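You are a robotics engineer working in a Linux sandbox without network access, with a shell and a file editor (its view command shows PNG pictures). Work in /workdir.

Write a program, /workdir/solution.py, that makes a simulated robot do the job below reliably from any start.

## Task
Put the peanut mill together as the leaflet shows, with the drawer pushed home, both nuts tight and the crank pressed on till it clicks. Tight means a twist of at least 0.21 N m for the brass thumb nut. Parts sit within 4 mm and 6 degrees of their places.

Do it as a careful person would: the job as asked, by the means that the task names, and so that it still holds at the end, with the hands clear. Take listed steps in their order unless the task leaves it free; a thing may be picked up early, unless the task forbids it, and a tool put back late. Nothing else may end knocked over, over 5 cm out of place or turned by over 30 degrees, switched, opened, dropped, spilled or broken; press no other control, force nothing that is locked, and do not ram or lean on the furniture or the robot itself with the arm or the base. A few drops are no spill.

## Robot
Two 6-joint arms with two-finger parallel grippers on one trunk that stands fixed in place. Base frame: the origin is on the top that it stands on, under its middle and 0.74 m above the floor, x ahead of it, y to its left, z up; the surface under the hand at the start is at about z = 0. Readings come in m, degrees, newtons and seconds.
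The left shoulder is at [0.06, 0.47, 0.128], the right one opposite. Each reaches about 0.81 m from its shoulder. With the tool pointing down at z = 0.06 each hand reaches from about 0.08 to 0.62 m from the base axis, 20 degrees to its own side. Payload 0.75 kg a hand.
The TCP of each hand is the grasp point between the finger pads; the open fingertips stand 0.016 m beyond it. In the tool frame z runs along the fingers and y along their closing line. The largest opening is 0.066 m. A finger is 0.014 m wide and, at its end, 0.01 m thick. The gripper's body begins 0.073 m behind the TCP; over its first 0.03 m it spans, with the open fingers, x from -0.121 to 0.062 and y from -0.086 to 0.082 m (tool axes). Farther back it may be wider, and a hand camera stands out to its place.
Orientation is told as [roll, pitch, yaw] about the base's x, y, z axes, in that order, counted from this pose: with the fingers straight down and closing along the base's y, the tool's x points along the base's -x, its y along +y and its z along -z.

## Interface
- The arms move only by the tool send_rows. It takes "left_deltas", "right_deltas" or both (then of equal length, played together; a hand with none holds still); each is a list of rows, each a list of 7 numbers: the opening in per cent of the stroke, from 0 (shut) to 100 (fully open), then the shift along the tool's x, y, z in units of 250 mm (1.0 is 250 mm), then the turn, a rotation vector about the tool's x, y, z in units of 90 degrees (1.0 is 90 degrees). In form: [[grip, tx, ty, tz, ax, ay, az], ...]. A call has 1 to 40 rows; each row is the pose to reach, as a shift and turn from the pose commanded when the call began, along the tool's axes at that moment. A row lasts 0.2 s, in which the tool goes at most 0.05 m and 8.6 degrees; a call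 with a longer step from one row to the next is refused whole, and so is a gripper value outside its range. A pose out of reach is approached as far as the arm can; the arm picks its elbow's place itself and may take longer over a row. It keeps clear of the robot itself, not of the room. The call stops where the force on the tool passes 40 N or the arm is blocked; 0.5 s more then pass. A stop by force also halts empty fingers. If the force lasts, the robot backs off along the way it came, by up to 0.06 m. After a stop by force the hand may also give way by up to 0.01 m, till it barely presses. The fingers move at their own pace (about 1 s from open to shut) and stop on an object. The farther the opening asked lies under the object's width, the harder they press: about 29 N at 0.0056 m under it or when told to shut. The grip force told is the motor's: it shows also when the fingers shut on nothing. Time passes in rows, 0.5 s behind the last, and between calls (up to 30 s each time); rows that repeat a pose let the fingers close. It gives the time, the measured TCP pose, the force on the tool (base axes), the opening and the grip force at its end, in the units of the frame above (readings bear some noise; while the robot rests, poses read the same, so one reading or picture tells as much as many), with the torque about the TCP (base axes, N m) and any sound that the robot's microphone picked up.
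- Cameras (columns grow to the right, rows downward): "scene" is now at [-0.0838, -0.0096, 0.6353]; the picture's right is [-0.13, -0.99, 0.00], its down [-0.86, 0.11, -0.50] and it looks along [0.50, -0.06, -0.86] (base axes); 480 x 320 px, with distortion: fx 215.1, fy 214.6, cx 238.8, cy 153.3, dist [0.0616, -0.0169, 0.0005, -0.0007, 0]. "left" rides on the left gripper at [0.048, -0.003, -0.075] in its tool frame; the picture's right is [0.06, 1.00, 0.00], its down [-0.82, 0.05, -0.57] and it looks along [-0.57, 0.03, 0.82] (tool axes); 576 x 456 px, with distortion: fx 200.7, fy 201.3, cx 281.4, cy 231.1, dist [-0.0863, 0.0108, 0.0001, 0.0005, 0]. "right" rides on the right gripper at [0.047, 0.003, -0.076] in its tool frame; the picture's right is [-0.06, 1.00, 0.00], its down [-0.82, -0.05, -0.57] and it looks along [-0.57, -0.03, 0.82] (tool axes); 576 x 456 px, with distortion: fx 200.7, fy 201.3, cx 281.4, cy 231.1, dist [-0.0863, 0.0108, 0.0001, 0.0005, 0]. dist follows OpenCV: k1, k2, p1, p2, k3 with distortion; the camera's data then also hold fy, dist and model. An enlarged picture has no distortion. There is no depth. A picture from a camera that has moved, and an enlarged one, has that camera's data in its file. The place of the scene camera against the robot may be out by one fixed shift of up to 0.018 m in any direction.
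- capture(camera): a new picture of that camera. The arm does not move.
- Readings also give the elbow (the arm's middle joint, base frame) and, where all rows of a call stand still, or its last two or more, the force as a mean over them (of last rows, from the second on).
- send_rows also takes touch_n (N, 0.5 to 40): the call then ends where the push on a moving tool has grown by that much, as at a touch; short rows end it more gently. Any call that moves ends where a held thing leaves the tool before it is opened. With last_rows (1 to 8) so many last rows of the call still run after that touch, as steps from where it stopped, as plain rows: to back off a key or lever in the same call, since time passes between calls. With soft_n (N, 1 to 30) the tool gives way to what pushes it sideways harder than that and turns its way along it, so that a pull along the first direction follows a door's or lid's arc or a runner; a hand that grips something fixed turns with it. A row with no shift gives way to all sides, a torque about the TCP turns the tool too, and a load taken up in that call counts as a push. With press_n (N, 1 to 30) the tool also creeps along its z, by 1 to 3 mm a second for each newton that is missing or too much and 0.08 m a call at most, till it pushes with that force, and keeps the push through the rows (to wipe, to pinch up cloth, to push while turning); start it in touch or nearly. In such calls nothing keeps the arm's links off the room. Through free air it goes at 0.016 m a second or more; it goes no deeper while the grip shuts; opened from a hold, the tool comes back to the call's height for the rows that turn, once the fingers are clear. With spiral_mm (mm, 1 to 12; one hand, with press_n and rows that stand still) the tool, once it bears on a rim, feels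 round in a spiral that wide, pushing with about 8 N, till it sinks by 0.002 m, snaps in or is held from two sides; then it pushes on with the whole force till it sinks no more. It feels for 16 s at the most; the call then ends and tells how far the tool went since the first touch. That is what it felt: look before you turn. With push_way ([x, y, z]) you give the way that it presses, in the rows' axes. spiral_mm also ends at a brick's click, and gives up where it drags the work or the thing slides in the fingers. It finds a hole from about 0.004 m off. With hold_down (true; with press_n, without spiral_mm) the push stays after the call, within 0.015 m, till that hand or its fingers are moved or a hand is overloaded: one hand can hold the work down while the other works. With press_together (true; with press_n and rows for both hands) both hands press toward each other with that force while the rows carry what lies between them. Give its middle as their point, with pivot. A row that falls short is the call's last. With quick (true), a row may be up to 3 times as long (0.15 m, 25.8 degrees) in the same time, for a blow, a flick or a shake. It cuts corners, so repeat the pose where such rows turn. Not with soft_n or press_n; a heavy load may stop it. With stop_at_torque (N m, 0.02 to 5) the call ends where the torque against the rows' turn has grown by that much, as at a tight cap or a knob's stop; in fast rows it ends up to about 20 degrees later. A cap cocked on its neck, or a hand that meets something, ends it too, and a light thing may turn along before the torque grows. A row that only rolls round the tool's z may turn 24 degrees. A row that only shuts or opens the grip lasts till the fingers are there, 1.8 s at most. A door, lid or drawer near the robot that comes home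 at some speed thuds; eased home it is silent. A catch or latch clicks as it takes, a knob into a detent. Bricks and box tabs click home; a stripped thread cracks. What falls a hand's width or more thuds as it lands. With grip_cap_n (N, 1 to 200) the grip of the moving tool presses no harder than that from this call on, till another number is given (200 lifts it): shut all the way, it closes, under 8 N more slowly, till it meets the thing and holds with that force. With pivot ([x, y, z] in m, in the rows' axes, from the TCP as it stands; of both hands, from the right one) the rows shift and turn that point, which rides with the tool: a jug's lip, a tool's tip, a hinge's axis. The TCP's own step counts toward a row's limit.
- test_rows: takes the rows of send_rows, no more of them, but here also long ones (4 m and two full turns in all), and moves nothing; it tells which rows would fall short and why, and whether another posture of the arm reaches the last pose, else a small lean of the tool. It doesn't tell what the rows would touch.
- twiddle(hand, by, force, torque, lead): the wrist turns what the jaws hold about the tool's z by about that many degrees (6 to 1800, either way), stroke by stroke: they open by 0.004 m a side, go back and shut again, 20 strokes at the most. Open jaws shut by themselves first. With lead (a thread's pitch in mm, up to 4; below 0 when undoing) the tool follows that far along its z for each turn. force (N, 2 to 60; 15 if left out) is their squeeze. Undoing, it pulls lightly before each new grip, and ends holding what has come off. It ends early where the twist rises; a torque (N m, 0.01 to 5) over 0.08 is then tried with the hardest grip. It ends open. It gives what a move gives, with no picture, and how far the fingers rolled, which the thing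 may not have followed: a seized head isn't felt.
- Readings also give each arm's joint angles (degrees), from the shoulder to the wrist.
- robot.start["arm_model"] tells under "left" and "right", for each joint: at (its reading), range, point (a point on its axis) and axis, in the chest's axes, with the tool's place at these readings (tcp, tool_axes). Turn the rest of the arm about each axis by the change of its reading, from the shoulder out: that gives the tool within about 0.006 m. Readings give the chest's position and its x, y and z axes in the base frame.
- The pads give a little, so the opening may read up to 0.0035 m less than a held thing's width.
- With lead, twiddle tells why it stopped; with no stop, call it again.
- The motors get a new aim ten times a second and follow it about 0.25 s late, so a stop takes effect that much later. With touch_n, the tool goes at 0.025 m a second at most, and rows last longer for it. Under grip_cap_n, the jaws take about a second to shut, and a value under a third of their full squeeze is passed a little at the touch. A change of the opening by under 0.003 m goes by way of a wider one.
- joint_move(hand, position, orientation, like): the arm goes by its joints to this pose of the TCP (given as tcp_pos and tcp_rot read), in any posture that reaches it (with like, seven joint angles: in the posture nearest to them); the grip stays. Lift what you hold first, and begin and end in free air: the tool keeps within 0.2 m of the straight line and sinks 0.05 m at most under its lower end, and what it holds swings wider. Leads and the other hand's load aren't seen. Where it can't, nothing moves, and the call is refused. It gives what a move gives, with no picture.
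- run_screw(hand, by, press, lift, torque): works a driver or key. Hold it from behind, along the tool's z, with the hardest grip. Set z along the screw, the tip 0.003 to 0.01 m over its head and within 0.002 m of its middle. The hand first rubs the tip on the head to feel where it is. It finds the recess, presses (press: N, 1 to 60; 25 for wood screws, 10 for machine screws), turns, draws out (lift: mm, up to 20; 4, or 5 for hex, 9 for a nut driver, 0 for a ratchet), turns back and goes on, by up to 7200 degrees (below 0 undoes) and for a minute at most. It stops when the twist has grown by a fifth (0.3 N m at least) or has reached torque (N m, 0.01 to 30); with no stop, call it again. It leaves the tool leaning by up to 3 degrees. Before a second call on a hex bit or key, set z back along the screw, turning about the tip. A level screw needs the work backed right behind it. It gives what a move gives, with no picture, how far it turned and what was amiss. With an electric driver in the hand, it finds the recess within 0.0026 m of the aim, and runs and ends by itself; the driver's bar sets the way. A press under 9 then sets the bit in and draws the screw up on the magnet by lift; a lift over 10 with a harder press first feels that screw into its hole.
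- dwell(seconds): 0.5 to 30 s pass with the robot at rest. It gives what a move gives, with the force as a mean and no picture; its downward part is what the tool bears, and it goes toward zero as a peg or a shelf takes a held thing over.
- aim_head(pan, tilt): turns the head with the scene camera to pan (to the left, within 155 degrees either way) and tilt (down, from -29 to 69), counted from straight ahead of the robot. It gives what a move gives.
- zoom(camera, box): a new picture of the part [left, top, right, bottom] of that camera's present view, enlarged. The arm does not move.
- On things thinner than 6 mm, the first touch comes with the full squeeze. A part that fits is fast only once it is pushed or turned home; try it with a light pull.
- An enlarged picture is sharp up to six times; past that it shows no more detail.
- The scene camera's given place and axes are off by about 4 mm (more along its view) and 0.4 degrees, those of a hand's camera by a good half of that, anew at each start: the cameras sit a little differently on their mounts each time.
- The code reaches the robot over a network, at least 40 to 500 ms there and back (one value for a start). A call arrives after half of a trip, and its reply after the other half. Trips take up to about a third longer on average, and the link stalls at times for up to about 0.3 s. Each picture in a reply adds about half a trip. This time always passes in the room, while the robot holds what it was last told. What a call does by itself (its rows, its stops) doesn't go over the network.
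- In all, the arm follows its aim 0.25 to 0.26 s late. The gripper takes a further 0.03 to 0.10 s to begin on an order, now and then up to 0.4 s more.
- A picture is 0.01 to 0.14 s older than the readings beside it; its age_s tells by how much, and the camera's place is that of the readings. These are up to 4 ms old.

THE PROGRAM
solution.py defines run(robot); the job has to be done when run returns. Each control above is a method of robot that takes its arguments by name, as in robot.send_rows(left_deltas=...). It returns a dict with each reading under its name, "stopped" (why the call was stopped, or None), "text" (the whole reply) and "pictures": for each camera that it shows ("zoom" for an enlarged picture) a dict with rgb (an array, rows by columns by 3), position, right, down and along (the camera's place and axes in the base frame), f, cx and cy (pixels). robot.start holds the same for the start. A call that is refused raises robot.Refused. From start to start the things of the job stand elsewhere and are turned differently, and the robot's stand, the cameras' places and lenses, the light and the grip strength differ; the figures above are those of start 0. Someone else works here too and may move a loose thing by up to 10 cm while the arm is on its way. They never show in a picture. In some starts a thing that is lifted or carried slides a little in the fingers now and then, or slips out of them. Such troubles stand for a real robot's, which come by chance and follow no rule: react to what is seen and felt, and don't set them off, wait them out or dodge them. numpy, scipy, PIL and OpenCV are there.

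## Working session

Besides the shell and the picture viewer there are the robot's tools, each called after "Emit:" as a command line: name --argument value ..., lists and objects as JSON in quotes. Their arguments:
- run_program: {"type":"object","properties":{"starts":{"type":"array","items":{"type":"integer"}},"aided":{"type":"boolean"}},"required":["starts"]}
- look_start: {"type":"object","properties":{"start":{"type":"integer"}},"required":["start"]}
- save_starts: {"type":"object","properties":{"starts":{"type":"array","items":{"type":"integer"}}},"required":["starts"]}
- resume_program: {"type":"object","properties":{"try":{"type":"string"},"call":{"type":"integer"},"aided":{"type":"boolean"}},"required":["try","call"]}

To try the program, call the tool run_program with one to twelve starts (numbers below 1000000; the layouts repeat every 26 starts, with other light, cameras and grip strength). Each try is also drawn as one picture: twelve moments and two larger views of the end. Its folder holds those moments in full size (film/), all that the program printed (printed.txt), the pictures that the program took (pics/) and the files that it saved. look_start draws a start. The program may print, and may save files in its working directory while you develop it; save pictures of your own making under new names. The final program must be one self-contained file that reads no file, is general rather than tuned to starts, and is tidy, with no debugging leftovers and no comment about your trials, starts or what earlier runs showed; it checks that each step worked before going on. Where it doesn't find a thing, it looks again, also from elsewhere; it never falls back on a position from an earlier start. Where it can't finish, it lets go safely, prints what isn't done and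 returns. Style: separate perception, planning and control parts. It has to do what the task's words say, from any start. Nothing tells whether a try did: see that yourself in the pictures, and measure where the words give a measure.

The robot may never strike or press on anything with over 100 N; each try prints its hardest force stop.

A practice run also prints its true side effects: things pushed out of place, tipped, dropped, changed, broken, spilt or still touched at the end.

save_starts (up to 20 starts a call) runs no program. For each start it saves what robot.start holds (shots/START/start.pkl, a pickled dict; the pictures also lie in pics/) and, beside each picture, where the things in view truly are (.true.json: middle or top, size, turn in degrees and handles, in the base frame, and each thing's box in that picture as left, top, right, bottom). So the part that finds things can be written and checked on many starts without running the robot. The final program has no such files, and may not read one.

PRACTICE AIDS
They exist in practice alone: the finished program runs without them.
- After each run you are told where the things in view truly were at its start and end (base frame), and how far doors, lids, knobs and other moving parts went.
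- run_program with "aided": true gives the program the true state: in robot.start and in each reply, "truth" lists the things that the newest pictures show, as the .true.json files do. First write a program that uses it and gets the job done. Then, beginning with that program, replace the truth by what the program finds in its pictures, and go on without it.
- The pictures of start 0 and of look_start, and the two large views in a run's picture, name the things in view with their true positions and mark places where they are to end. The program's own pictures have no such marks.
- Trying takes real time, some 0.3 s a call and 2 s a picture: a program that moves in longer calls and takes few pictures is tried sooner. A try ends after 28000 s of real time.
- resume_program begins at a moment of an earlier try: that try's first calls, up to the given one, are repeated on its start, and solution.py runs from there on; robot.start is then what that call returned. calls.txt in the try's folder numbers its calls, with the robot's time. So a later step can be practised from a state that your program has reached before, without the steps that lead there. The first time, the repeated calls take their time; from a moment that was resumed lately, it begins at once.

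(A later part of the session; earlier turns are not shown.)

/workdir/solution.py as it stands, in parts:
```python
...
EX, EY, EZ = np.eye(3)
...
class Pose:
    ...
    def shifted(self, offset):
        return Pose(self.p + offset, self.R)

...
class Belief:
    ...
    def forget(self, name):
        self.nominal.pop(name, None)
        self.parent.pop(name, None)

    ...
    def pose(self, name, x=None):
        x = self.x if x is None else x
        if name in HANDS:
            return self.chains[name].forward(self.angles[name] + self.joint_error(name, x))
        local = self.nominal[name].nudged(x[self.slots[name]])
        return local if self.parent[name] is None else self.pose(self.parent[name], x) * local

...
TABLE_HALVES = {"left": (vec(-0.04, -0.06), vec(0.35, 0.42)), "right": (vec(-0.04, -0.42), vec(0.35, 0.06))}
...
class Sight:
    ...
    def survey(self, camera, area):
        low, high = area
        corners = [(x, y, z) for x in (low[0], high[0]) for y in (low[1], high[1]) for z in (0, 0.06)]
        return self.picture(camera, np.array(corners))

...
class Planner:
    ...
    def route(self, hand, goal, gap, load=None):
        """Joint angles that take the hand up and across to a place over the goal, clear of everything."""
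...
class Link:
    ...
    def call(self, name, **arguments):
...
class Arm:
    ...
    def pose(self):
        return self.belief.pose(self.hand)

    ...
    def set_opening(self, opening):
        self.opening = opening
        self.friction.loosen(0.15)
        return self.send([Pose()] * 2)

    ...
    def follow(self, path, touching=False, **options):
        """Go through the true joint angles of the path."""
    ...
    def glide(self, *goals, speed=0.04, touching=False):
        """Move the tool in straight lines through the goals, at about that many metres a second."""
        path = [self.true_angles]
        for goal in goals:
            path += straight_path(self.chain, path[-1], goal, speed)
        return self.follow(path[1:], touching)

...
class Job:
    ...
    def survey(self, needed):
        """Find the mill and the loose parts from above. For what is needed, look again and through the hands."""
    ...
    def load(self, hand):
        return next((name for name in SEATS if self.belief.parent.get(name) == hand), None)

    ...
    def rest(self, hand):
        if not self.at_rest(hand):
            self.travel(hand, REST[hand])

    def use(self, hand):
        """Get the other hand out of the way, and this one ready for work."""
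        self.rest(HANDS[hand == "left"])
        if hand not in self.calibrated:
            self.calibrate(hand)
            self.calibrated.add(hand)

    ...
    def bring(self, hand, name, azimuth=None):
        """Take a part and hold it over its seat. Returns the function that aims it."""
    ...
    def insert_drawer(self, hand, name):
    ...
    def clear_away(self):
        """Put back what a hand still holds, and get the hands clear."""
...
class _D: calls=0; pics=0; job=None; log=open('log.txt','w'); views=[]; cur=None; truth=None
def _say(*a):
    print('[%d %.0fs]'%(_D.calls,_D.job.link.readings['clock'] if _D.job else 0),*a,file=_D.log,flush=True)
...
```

```bash
cd /workdir/dev; sed -n 261,510p job.py; cat trial_topple.py off.py fake.py dry.py
```

```text
            middle = self.in_mill("spindle")(EZ * 0.11) if "spindle" in seat.guides else seat.place.p
            place = self.belief.pose("body") * Pose(np.r_[middle[:2] + aside, level])
            return tool_for(place, self.holding(hand, name), azimuth)

        return tool

    def bring(self, hand, name, azimuth=None):
        """Take a part and hold it over its seat. Returns the function that aims it."""
        seat, mill = SEATS[name], self.belief.pose("body")
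        if azimuth is None and not SHAPES[name].period:
            azimuth = bearing(self.arms[hand].chain.shoulder, mill(seat.place.p))
        self.pick(hand, name, lambda grasp: 0.0 if azimuth is not None else sum(self.planner.strain(
            hand, (mill * seat.place).shifted(EZ * lift) * grasp.tool) for lift in (0, 0.23 - seat.place.p[2])))
        tool = self.aiming(hand, name, azimuth)
        self.travel(hand, tool(seat.hover))
        self.look_at_work(hand, name)
        if self.has_swung(hand, name):
            raise Trouble(f"the {name} has swung in the fingers")
        return tool

    def line_up(self, hand, name, tool, entry):
        """Bring the held part to just above the level at which it has to find its way."""
        arm = self.arms[hand]
        if self.level(name) > entry + 30 * MM:
            arm.glide(tool(entry + 20 * MM), speed=0.05)
        arm.glide(tool(min(self.level(name), entry + 16 * MM)), tool(entry + 5 * MM), speed=0.03)
        self.look_at_work(hand, name)

    def feed(self, hand, name, tool, goal, enough=3.5 * MM):
        """Feed the held part in to that level. Where it catches, look again and feel around for the way."""
        arm = self.arms[hand]
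        for radius in vec(0, 1.3, 2.0, 2.0, 2.8, 0) * MM:
            if radius:
                level = self.level(name) - 3 * MM
                circle = [radius * vec(np.cos(a), np.sin(a)) for a in np.linspace(0, 2 * np.pi, 9)]
                arm.glide(*[tool(level, aside) for aside in ((0, 0), *circle, (0, 0))], speed=0.01, touching=True)
            while self.level(name) > goal + enough:
                aim = max(goal, self.level(name) - 12 * MM)
                arm.glide(tool(self.level(name) - 1 * MM), tool(aim), speed=0.02, touching=True)
                if aim == goal or self.level(name) > aim + 3.5 * MM:
                    break
            self.look_at_work(hand, name)
            if self.level(name) < goal + enough:
                return
        way_out = np.linspace(self.level(name), SEATS[name].hover, 6)
        arm.glide(*[tool(level) for level in way_out], speed=0.03, touching=True)
        raise Trouble(f"the {name} does not find its way")

    # The steps --------------------------------------------------------------
    def fit_drawer(self, name, hand="left"):
        self.use(hand)
        if not self.has_entered(name):
            self.insert_drawer(hand, name)
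        self.push_drawer_home(hand, name)
        self.check_seated(hand, name)

    def insert_drawer(self, hand, name):
        arm, hover = self.arms[hand], SEATS[name].hover
        self.pick(hand, name, lambda grasp: self.planner.drawer_pitch(hand, grasp.tool)[0])
        pitch = self.planner.drawer_pitch(hand, self.holding(hand, name))[1]

        def tool(level, aside=(0, 0)):
            return self.belief.pose("body") * drawer_entry(level, pitch).shifted((0, *aside)) * self.holding(hand, name)

        self.travel(hand, tool(hover, (0, 20 * MM)))
        self.look_at_work(hand, name)
        arm.settle(tool(hover))
        self.look_at_work(hand, name)
        arm.settle(tool(4 * MM))
        self.feed(hand, name, tool, -12 * MM)
        self.feed(hand, name, tool, -50 * MM)
        arm.glide(tool(self.level(name), (0, -3.5 * MM)), speed=0.015, touching=True)
        self.release(hand, name, "body")

    def push_drawer_home(self, hand, name):
        """Push against the drawer's front with the fingers shut."""
        arm, home = self.arms[hand], SEATS[name].place

        def short():
            return home.p[0] - self.in_mill(name).p[0]

        def tool(distance):
            return self.belief.pose("body") * drawer_push(distance, *way)

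        way = self.planner.way_to_push(hand, short())
        arm.set_opening(0.0)
        self.travel(hand, tool(short() + 8 * MM).shifted(30 * MM * EZ))
        self.look_at(hand, name, SLIPPED)
        arm.settle(tool(short() + 7 * MM), 2 * MM)
        for distance in (short() / 2, 4 * MM, -12 * MM):
            arm.glide(tool(distance), speed=0.015, touching=True)
        self.belief.put(name, self.belief.pose("body") * home, SLIPPED, "body")
        arm.glide(tool(10 * MM))
        arm.glide(tool(10 * MM).shifted(45 * MM * EZ), speed=0.08)
        arm.set_opening(FULL_GAP)

    def stack(self, name):
        """Take a part and lower it onto the mill."""
        hand = self.able_hand(name, "right")
        self.use(hand)
        seat, tool = SEATS[name], self.bring(hand, name)
        for entry in seat.entries:
            if self.level(name) > entry + 7 * MM:
                self.line_up(hand, name, tool, entry)
            if entry > seat.place.p[2] + 10 * MM:
                self.feed(hand, name, tool, entry - 6 * MM)
        self.feed(hand, name, tool, seat.place.p[2] - 1.5 * MM, enough=4.2 * MM)
        self.release(hand, name, "body")
        self.check_seated(hand, name)

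    def fit_nut(self, name):
        side = np.sign(SEATS[name].place.p[1])
        hand, inward = "left" if side > 0 else "right", self.belief.pose("body").yaw - 90 * side
        if self.has_entered(name):
            self.use(hand)
            self.reach(hand, name, nut_grasp(inward - self.belief.pose(name).yaw))
        else:
            self.choose_nuts()
            self.hand_over(name, hand)
            tool = self.bring(hand, name, inward + STROKE / 2)
            self.line_up(hand, name, tool, SEATS[name].entries[0])
            self.feed(hand, name, tool, THREAD_START - 2.5 * MM, enough=3.6 * MM)
        self.screw(hand, name, side)
        self.release(hand, name, "body")
        self.check_seated(hand, name)

    def screw(self, hand, name, side):
        """Run the nut down in strokes that keep the fingers off the hopper, and prove that it is tight."""
        arm, seat = self.arms[hand], SEATS[name].place
        loose, light = self.grasp.width + 7 * MM, self.grasp.width - 3 * MM

        def tool(strokes):
            height = max(seat.p[2], THREAD_START - strokes * DESCENT)
            return self.belief.pose("body") * Pose(np.r_[seat.p[:2], height]) * nut_grasp(-90 * side).tool

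        def back(azimuth=STROKE / 2):
            return -wrap(bearing(tool(0).R[:, 0], (0, 0)) + azimuth - bearing(arm.pose.R[:, 0], (0, 0))), loose

        made = 1 if self.load(hand) else max(1, round((THREAD_START - self.level(name)) / DESCENT))
        if self.load(hand):
            arm.roll(tool(0).shifted(-1.5 * MM * EZ), (STROKE, 0.0))
        self.belief.put(name, self.belief.pose("body") * seat.shifted(4 * MM * EZ), spread((0.5, 0.5, 4), 1, 2), "body")
        for strokes in range(min(made, FREE_STROKES - 3), FREE_STROKES, 3):
            arm.roll(tool(strokes + 1), back(), *[(STROKE, light), (-STROKE, loose)] * 3)
        proofs = 0
        for _ in range(FREE_STROKES, MOST_STROKES):
            proofs = proofs + 1 if arm.twist_until(TIGHT, STROKE) else 0
            if not self.is_gripping(hand):
                raise Trouble(f"the {name} has left its stud")
            arm.roll(tool(FREE_STROKES), back(STROKE / 2 if proofs < 2 else 0))
            if proofs == 2:
                return
        raise Trouble(f"the {name} does not get tight")

    def fit_crank(self, name, hand="right"):
        self.use(hand)
        if not self.link.has_clicked:
            self.press_crank(hand, name)
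        self.check_seated(hand, name)

    def press_crank(self, hand, name):
        arm, seat = self.arms[hand], SEATS[name]
        tool = self.bring(hand, name)
        self.line_up(hand, name, tool, seat.entries[0])
        self.feed(hand, name, tool, seat.entries[0] - 6 * MM)
        for beyond in vec(-2, 2, 5, 8, 12, 16) * MM:
            if not self.link.has_clicked:
                arm.glide(tool(seat.place.p[2] - beyond), speed=0.015, touching=True)
        arm.glide(tool(self.level(name) + 0.5 * MM), speed=0.015, touching=True)
        if not self.link.has_clicked:
            raise Trouble("the crank does not click")
        self.release(hand, name, "body")

    # The whole job ----------------------------------------------------------
    def recover(self, name, may_have_fallen):
        """Get the empty hands clear after a step has failed, and find out where things are."""
        for hand, arm in self.arms.items():
            if self.load(hand) and not self.is_gripping(hand):
                self.belief.put(name, self.belief.pose(name), SLIPPED, "body")
                may_have_fallen = True
            if self.load(hand) and (not self.sees(hand, name, 9 * SLIPPED) or self.has_swung(hand, name)):
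                self.put_back(hand)
                may_have_fallen = True
            if not self.load(hand) and not self.at_rest(hand):
                arm.set_opening(max(arm.opening, min(arm.gap + 12 * MM, FULL_GAP)))
                if arm.pose.p[2] < 0.22:
                    arm.glide(backed_off(arm.pose, 30 * MM), speed=0.25)
                self.rest(hand)
        if self.belief.knows(name) and not self.is_held(name) and not self.has_entered(name):
            self.belief.forget(name)
        self.locate(name, may_have_fallen)

    def locate(self, name, may_have_fallen=False):
        """Find a part; if it has fallen over, stand it up again."""
        self.survey(name)
        if not self.belief.knows(name):
            self.inspect_mill(name)
        if not self.belief.knows(name) or (may_have_fallen and self.belief.parent[name] is None):
            self.inspect(name)
            if name in CAN_BE_RIGHTED and self.belief.knows(name) and self.belief.pose(name).lean > 35:
                self.stand_up(name)
        if not self.belief.knows(name):
            raise Trouble(f"the {name} is not to be seen")

    def attempt(self, step, name):
        for attempt in range(TRIES):
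            try:
                if attempt:
                    self.recover(name, may_have_fallen=attempt % 3 == 0)
                elif not self.belief.knows(name):
                    self.locate(name)
                return step(name)
            except Trouble:
                if attempt == TRIES - 1:
                    raise

    def clear_away(self):
        """Put back what a hand still holds, and get the hands clear."""
        for hand, arm in self.arms.items():
            for _ in range(2):
                with suppress(Trouble):
                    if self.load(hand) and self.is_gripping(hand):
                        self.put_back(hand)
            with suppress(Trouble):
                if arm.squeeze > 3:
                    arm.set_opening(min(arm.gap + 12 * MM, FULL_GAP))
                self.rest(hand)

    def assemble(self):
        steps = {"drawer": self.fit_drawer, "ring": self.stack, "spindle": self.stack, "hopper": self.stack,
                 "near nut": self.fit_nut, "far nut": self.fit_nut, "cover": self.stack, "crank": self.fit_crank}
        try:
            for name, step in steps.items():
                self.attempt(step, name)
                self.done.append(name)
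                self.link.sounds = ""
            print("The mill is put together.")
        except Trouble as trouble:
            print(f"Stopped, because {trouble}. Not fitted:", ", ".join(name for name in steps if name not in self.done))
        finally:
            self.clear_away()


def run(robot):
    Job(robot).assemble()
def trial(robot):
    job=Job(robot); job.survey('drawer'); r=np.random.default_rng(int(abs(job.belief.pose('body').p[0])*1e6))
    def tr(name):
        job.link.call('capture',camera='scene'); return [((np.array(t['centre'])*1000).round().tolist(),t['tilt']) for t in _D.truth if (name.split()[-1] in t['name'].split()[-1])]
    for name in NAMES:
        hand='left' if name in ('drawer','near nut','far nut') else 'right'
        try:
            job.use(hand); home=job.belief.pose(name); job.pick(hand,name); arm=job.arms[hand]
            for k in range(30):
                a=r.uniform(0,360); turn=about(about(EZ,a)@EX,r.uniform(45,60) if 'nut' in name else 28); P=job.belief.pose(name)
                place=Pose(home.p+vec(*r.uniform(-.02,.02,2),.06 if 'nut' in name else .03),turn@P.R); goal=place*job.holding(hand,name)
                if job.planner.cost(hand,[goal],.05,job.planner.obstacles(hand,name))<1: break
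            job.travel(hand,goal); job.belief.forget(name); arm.set_opening(FULL_GAP); arm.glide(arm.pose.shifted(.06*EZ)); job.rest(hand)
            _say('DROP',name,tr(name))
            job.locate(name,True); _say('DROP believed',(job.sight.thing(name).middle*1000).round(),round(job.belief.pose(name).lean))
            for h in HANDS: job.rest(h)
            _say('DROP after',tr(name))
            if np.linalg.norm(job.belief.pose(name).p-home.p)>.1:
                job.use(hand); job.pick(hand,name); job.put_down(hand,name,Pose(home.p),bearing(job.arms[hand].chain.shoulder,home.p)); job.rest(hand)
        except Trouble as e:
            _say('DROP trouble',name,e,tr(name)); job.clear_away()
NAMES=('spindle','near nut','far nut')
"""offline replay: from off import *; job,view=load(run,call)"""
import pickle,zlib,glob,json,os,sys,time,types
MODS='head geo mat solids shapes edges search belief sight kin plan parts link arm job'.split()
for _m in MODS: exec(compile(open(f'/workdir/dev/{_m}.py').read(),_m,'exec'))
np.set_printoptions(suppress=True,precision=2,linewidth=190)
def loadpic(path):
    p=json.load(open(path[:-4]+'.json')); p['rgb']=cv2.imread(path)[:,:,::-1].copy()
    for k in ('position','right','down','along'): p[k]=np.array(p[k])
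    return p
def restore(job,s):
    b=job.belief; b.x,b.P,b.slots,b.parent,b.angles=s['x'].copy(),s['P'].copy(),s['slots'],s['parent'],s['angles']; b.nominal={k:Pose(*v) for k,v in s['nominal'].items()}
    job.link.readings={**job.link.readings,**{h+'_finger_gap':g for h,g in s['gaps'].items()}}; vars(job).update(s['extra'])
def rundir(run): return glob.glob('/workdir/runs/%03d_*'%run)[0] if isinstance(run,int) else '/workdir/runs/'+run
def jobof(run,ck=None):
    d=rundir(run); st,s=pickle.loads(zlib.decompress(open(d+'/ck%d.bin'%ck if ck else glob.glob(d+'/ck*.bin')[0],'rb').read()))
    job=Job(types.SimpleNamespace(start=st)); restore(job,s); return job
def views(run): return pickle.load(open(rundir(run)+'/views.pkl','rb'))
def load(run,call):
    job=jobof(run); V=views(run); k=[v[0] for v in V].index(call); restore(job,pickle.loads(V[k][2]))
    files=sorted(f for f in glob.glob(rundir(run)+'/pics/*zoom.png'))
    view=View(loadpic(files[k-len(V)]),V[k][1]); view.pose=job.belief.pose(view.camera); return job,view
def draw(view,things,others=(),scale=1.5,img=None,col=(0,255,0)):
    if img is None: img=cv2.resize(view.rgb[:,:,::-1].copy(),None,fx=scale,fy=scale,interpolation=cv2.INTER_CUBIC)
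    for t in things:
        o=Outline(view,t,[x for x in list(things)+list(others) if x is not t])
        if len(o):
            for p in (o.in_picture(t.pose)[0]+.5)*scale-.5: cv2.circle(img,(int(p[0]*16),int(p[1]*16)),14,col,-1,cv2.LINE_AA,4)
    return img
def tile(ims,cols,out='/tmp/m.png'):
    h=max(i.shape[0] for i in ims); w=max(i.shape[1] for i in ims); M=np.zeros(((len(ims)+cols-1)//cols*h,cols*w,3),np.uint8)
    for k,i in enumerate(ims):
        r,c=divmod(k,cols); M[r*h:r*h+i.shape[0],c*w:c*w+i.shape[1]]=i
    cv2.imwrite(out,M)
def s6(s): return '%s %s'%((s[:3]*1000).round(1),np.degrees(s[3:]).round(1))
def p6(P): return s6(np.r_[P.p,rotvec_of(P.R)])
import sys; sys.path.insert(0,"/workdir/dev"); from off import *
TR={'peanut mill body':('body',(10.4,0,-62.5)),'mill drawer':('drawer',(-32.45,0,-22.5)),'grinding ring':('ring',(0,0,-11)),'grinding spindle':('spindle',(0,0,-59)),'mill hopper':('hopper',(0,0,-27.5)),'hopper cover':('cover',(0,0,-13)),'brass thumb nut':('near nut',(0,0,-9)),'mill crank':('crank',(0,35.2,-27))}
def truths(tr): return [(TR[t['name']][0],upright(t['centre'],t['yaw']+90)*Pose(vec(*TR[t['name']][1])*MM)) for t in tr if t['name'] in TR]
class Fake:
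    Refused=KeyError
    def __init__(s,st):
        s.start=pickle.load(open(f'/workdir/shots/{st}/start.pkl','rb')); t=json.load(open(f'/workdir/shots/{st}/pics/000_scene.true.json'))
        s.truth=truths(t if isinstance(t,list) else t.get('things') or t.get('truth'))
    def zoom(s,camera,box):
        p=s.start['pictures'][camera]; v=View(p); k=v.size[0]/(box[2]-box[0]); W,H=v.size.astype(int)
        q={a:p[a] for a in ('position','right','down','along')}; q.update(f=v.f[0]*k,cx=(v.centre[0]-box[0])*k,cy=(v.centre[1]-box[1])*k,rgb=np.zeros((H,W,3),np.uint8))
        z=View(q); uv=np.stack(np.meshgrid(np.arange(W),np.arange(H)),-1).reshape(-1,2)
        m=v.project(z.pose.p+z.rays(uv)).reshape(H,W,2).astype(np.float32)
        q['rgb']=cv2.remap(np.ascontiguousarray(v.rgb),m,None,cv2.INTER_CUBIC,borderMode=cv2.BORDER_REPLICATE); return dict(pictures=dict(zoom=q))
STARTS=sorted(int(s) for s in os.listdir('/workdir/shots'))
"""dry run: perfect kinematics and sight, random layouts; reports planning troubles and least clearances"""
import sys; sys.path.insert(0,"/workdir/dev"); from fake import *
import off, traceback
def truejob(st):
    f=Fake(st); job=Job(f)
    for n,p in f.truth:
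        if n=='near nut' and job.belief.knows(n): n='far nut'
        job.belief.put(n,p,spread(1,1,1))
    return job
class V:
    def has_colour(s,uv,m): return np.ones(uv.shape[:-1])
    def project(s,p): return np.asarray(p)[...,:2]
def make(st,mill=None,moves={}):
    job=truejob(st); b=job.belief; job.link.readings=dict(job.link.readings); job.log=[]; job.step=None
    if mill is not None: b.put('body',mill,spread(1,1,1))
    for n,p in moves.items(): b.put(n,p,spread(1,1,1))
    S=job.sight; S.picture=lambda *a,**k:V(); S.measure=lambda *a,**k:True; S.take_stock=lambda *a,**k:[]
    for hand,arm in job.arms.items():
        def gap(arm=arm,hand=hand):
            job.link.readings[hand+'_finger_gap']=max(arm.opening,job.grasp.width if job.grasp and (job.load(hand) or job.gripping==hand) else 0)
        def follow(path,touching=False,arm=arm,hand=hand,gap=gap):
            gap(); load=job.load(hand); P=job.planner; obs=P.obstacles(hand,load,job.step)
            for q in path[::-3][::-1]:
                if load and touching and job.step!=None and b.pose(load).p[2]<0.0005 and b.pose(load).p[0]<.17 and load!='drawer': break
                b.angles[hand]=q; pose=arm.pose; sol=gripper(arm.gap)
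                body=P.clearance(sol[2:],pose,obs); fing=P.clearance(sol[:2],pose,obs)
                pole=P.clearance([Block(s.cloud(10*MM)/MM,UNKNOWN) for s in (DRAWER[0],DRAWER[-1])],b.pose(load),P.fixtures) if load=='drawer' else .1
                job.log.append((job.step,hand,body,fing,pole,np.degrees(q)))
            if job.step=='crank' and load and job.level('crank')<.181: job.link.sounds='click'
        def set_opening(o,arm=arm,hand=hand,gap=gap):
            arm.opening=o; job.gripping=hand if o==0 and sys._getframe(1).f_code.co_name=='lift' else None; gap()
        arm.follow=follow; arm.set_opening=set_opening
    job.gripping=None
    def screw(hand,name,side):
        arm=job.arms[hand]; seat=SEATS[name].place
        for az in (STROKE/2,-STROKE/2,0): arm.glide(b.pose('body')*seat*nut_grasp(-90*side+az).tool)
        b.put(name,b.pose('body')*seat,spread(1,1,1),'body')
    job.screw=screw; lift=job.lift; job.picks=[]
    def lift2(hand,name,g):
        t=b.pose(name)*g.tool; P=job.planner
        job.picks.append('%s%s%s c%.1f g%.0f%s'%(hand[0],name[:3],(t.p[:2]*1000).round() if abs(t.p[1])<.07 else '',P.grasp_cost(hand,g,b.pose(name),P.obstacles(hand,name)),1000*P.clearance(HAND_GUARD,t,P.guards),' y%+.0f l%.0f'%(g.tool.p[1]*1000,180-t.lean) if name=='drawer' else ' l%.0f'%(180-t.lean) if 'nut' in name else '')); lift(hand,name,g)
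    job.lift=lift2
    def attempt(step,name):
        job.step=name; step(name)
    job.attempt=attempt
    return job
def report(job):
    out=[]
    for st in dict.fromkeys(l[0] for l in job.log):
        L=np.array([l[2:5] for l in job.log if l[0]==st])*1000; m=L.min(0)
        if m[0]<8 or m[1]<2 or m[2]<4: out.append('%s body %.0f fing %.0f pole %.0f'%(st,*m))
    return out
def one(seed):
    import io,contextlib
    r=np.random.default_rng(seed); st=STARTS[r.integers(len(STARTS))]
    mill=None if seed<13 else upright((r.uniform(.21,.26),r.uniform(.022,.08),0),r.uniform(-16,16))
    if seed<13: st=seed
    job=make(st,mill); o=io.StringIO()
    try:
        with contextlib.redirect_stdout(o): job.assemble()
    except Exception: o.write(traceback.format_exc()[-400:])
    m=job.belief.pose('body')
    return '%d st%d %s %.0f %s %s'%(seed,st,(m.p[:2]*1000).round(),m.yaw,o.getvalue().strip().replace('The mill is put together.','ok'),report(job)+[p for p in job.picks if 'dra' in p or 'nea' in p or 'far' in p or 'g30' not in p or 'c0' not in p])
if __name__=='__main__':
    from multiprocessing import Pool
    with Pool(os.cpu_count()) as p:
        for s in p.imap(one,map(int,sys.argv[1].split(",")) if "," in sys.argv[1] else range(int(sys.argv[1]),int(sys.argv[2]))): print(s,flush=True)
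```

```bash
cd /workdir/dev; cat build.py; cat ../lg; cat > trial_drop.py <<'EOF'
class Dropped(Exception): pass
def trial(robot):
    job=Job(robot); job.survey('drawer'); r=np.random.default_rng(int(abs(job.belief.pose('body').p[0])*1e7))
    def tr(name):
        job.link.call('capture',camera='scene'); return [((np.array(t['centre'])*1000).round().tolist(),t['tilt']) for t in _D.truth if (name.split()[-1] in t['name'].split()[-1])]
    travel=job.travel
    def dropping(hand,goal):
        name=job.load(hand)
        if name is None: return travel(hand,goal)
        arm=job.arms[hand]; path=job.planner.route(hand,goal,arm.gap,name); k=max(1,int(len(path)*r.uniform(.15,.75)))
        arm.follow(path[:k]); at=job.belief.pose(name).p; job.belief.forget(name); arm.set_opening(job.grasp.opening)
        arm.glide(arm.pose.shifted(.05*EZ),speed=.1); job.rest(hand)
        _say('DROP',name,'from',(at*1000).round(),tr(name)); raise Dropped()
    job.travel=dropping
    job.survey('near nut')
    for name in ('hopper','cover','crank','ring','spindle','drawer'):
        hand='left' if name=='drawer' else 'right'
        try:
            job.use(hand)
            if name=='drawer': job.insert_drawer(hand,name)
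            else: job.bring(hand,name)
        except Dropped: job.sight.survey('scene',TABLE_HALVES[hand])
        except Trouble as e:
            _say('DROP trouble',name,e); job.travel=travel; job.clear_away(); job.travel=dropping
EOF
cd ..; cp -r dev dev_bak7; python3 dev/build.py dev dev/trial_drop.py; wc -l solution.py
```

```text
"""build.py [final | dev] [trial file] [checkpoint file]"""
import sys,base64,os
sys.argv[2:]=[a if a=='-' else os.path.abspath(a) for a in sys.argv[2:]]; os.chdir('/workdir/dev')
mods='head geo mat solids shapes edges search belief sight kin plan parts link arm job'.split()
src='\n\n'.join(open(m+'.py').read().rstrip('\n')+'\n' for m in mods)
if sys.argv[1]=='dev':
    DEV=dict(trace='survey inspect stand_up calibrate lift release fit_drawer push_drawer_home stack check_seated fit_nut hand_over press_crank screw recover put_down put_back inspect_mill fit_crank clear_away'.split(),
             marks='calibrate fit_drawer push_drawer_home stack fit_nut hand_over fit_crank screw recover stand_up'.split(),dq=os.environ.get('DQ'),nuts=os.environ.get('NUTS'))
    if len(sys.argv)>2 and sys.argv[2]!='-': src+='\n\n'+open(sys.argv[2]).read()
    if len(sys.argv)>3: DEV['state']=base64.b64encode(open(sys.argv[3],'rb').read()).decode()
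    src+='\nDEV=%r\n'%DEV+open('devtail.py').read()
open('/workdir/solution.py','w').write(src)
compile(src,'solution.py','exec'); print('built',len(src.split('\n')),'lines')
#!/bin/bash
# lg run from to [width] : compact log
f=$(ls -d /workdir/runs/$1/log.txt /workdir/runs/$1*/log.txt 2>/dev/null | head -1)
sed 's/  */ /g; s/\[ /[/g; s/ \]/]/g; s/-0\. /0 /g; s/\([0-9]\)\. /\1 /g; s/\([0-9]\)\.\]/\1]/g; s/ f[0-9]* [0-9.]*s$//' $f | { [ -z "$DQ" ] && sed 's/ dq .*//' || cat; } | awk -v a=${2:-0} -v b=${3:-99999} '{ if (match($0,/^\[[0-9]+ /)) n=substr($0,2,RLENGTH-2)+0; if (n>=a && n<=b) print }' | cut -c1-${4:-200}
built 2311 lines
2310 solution.py
```

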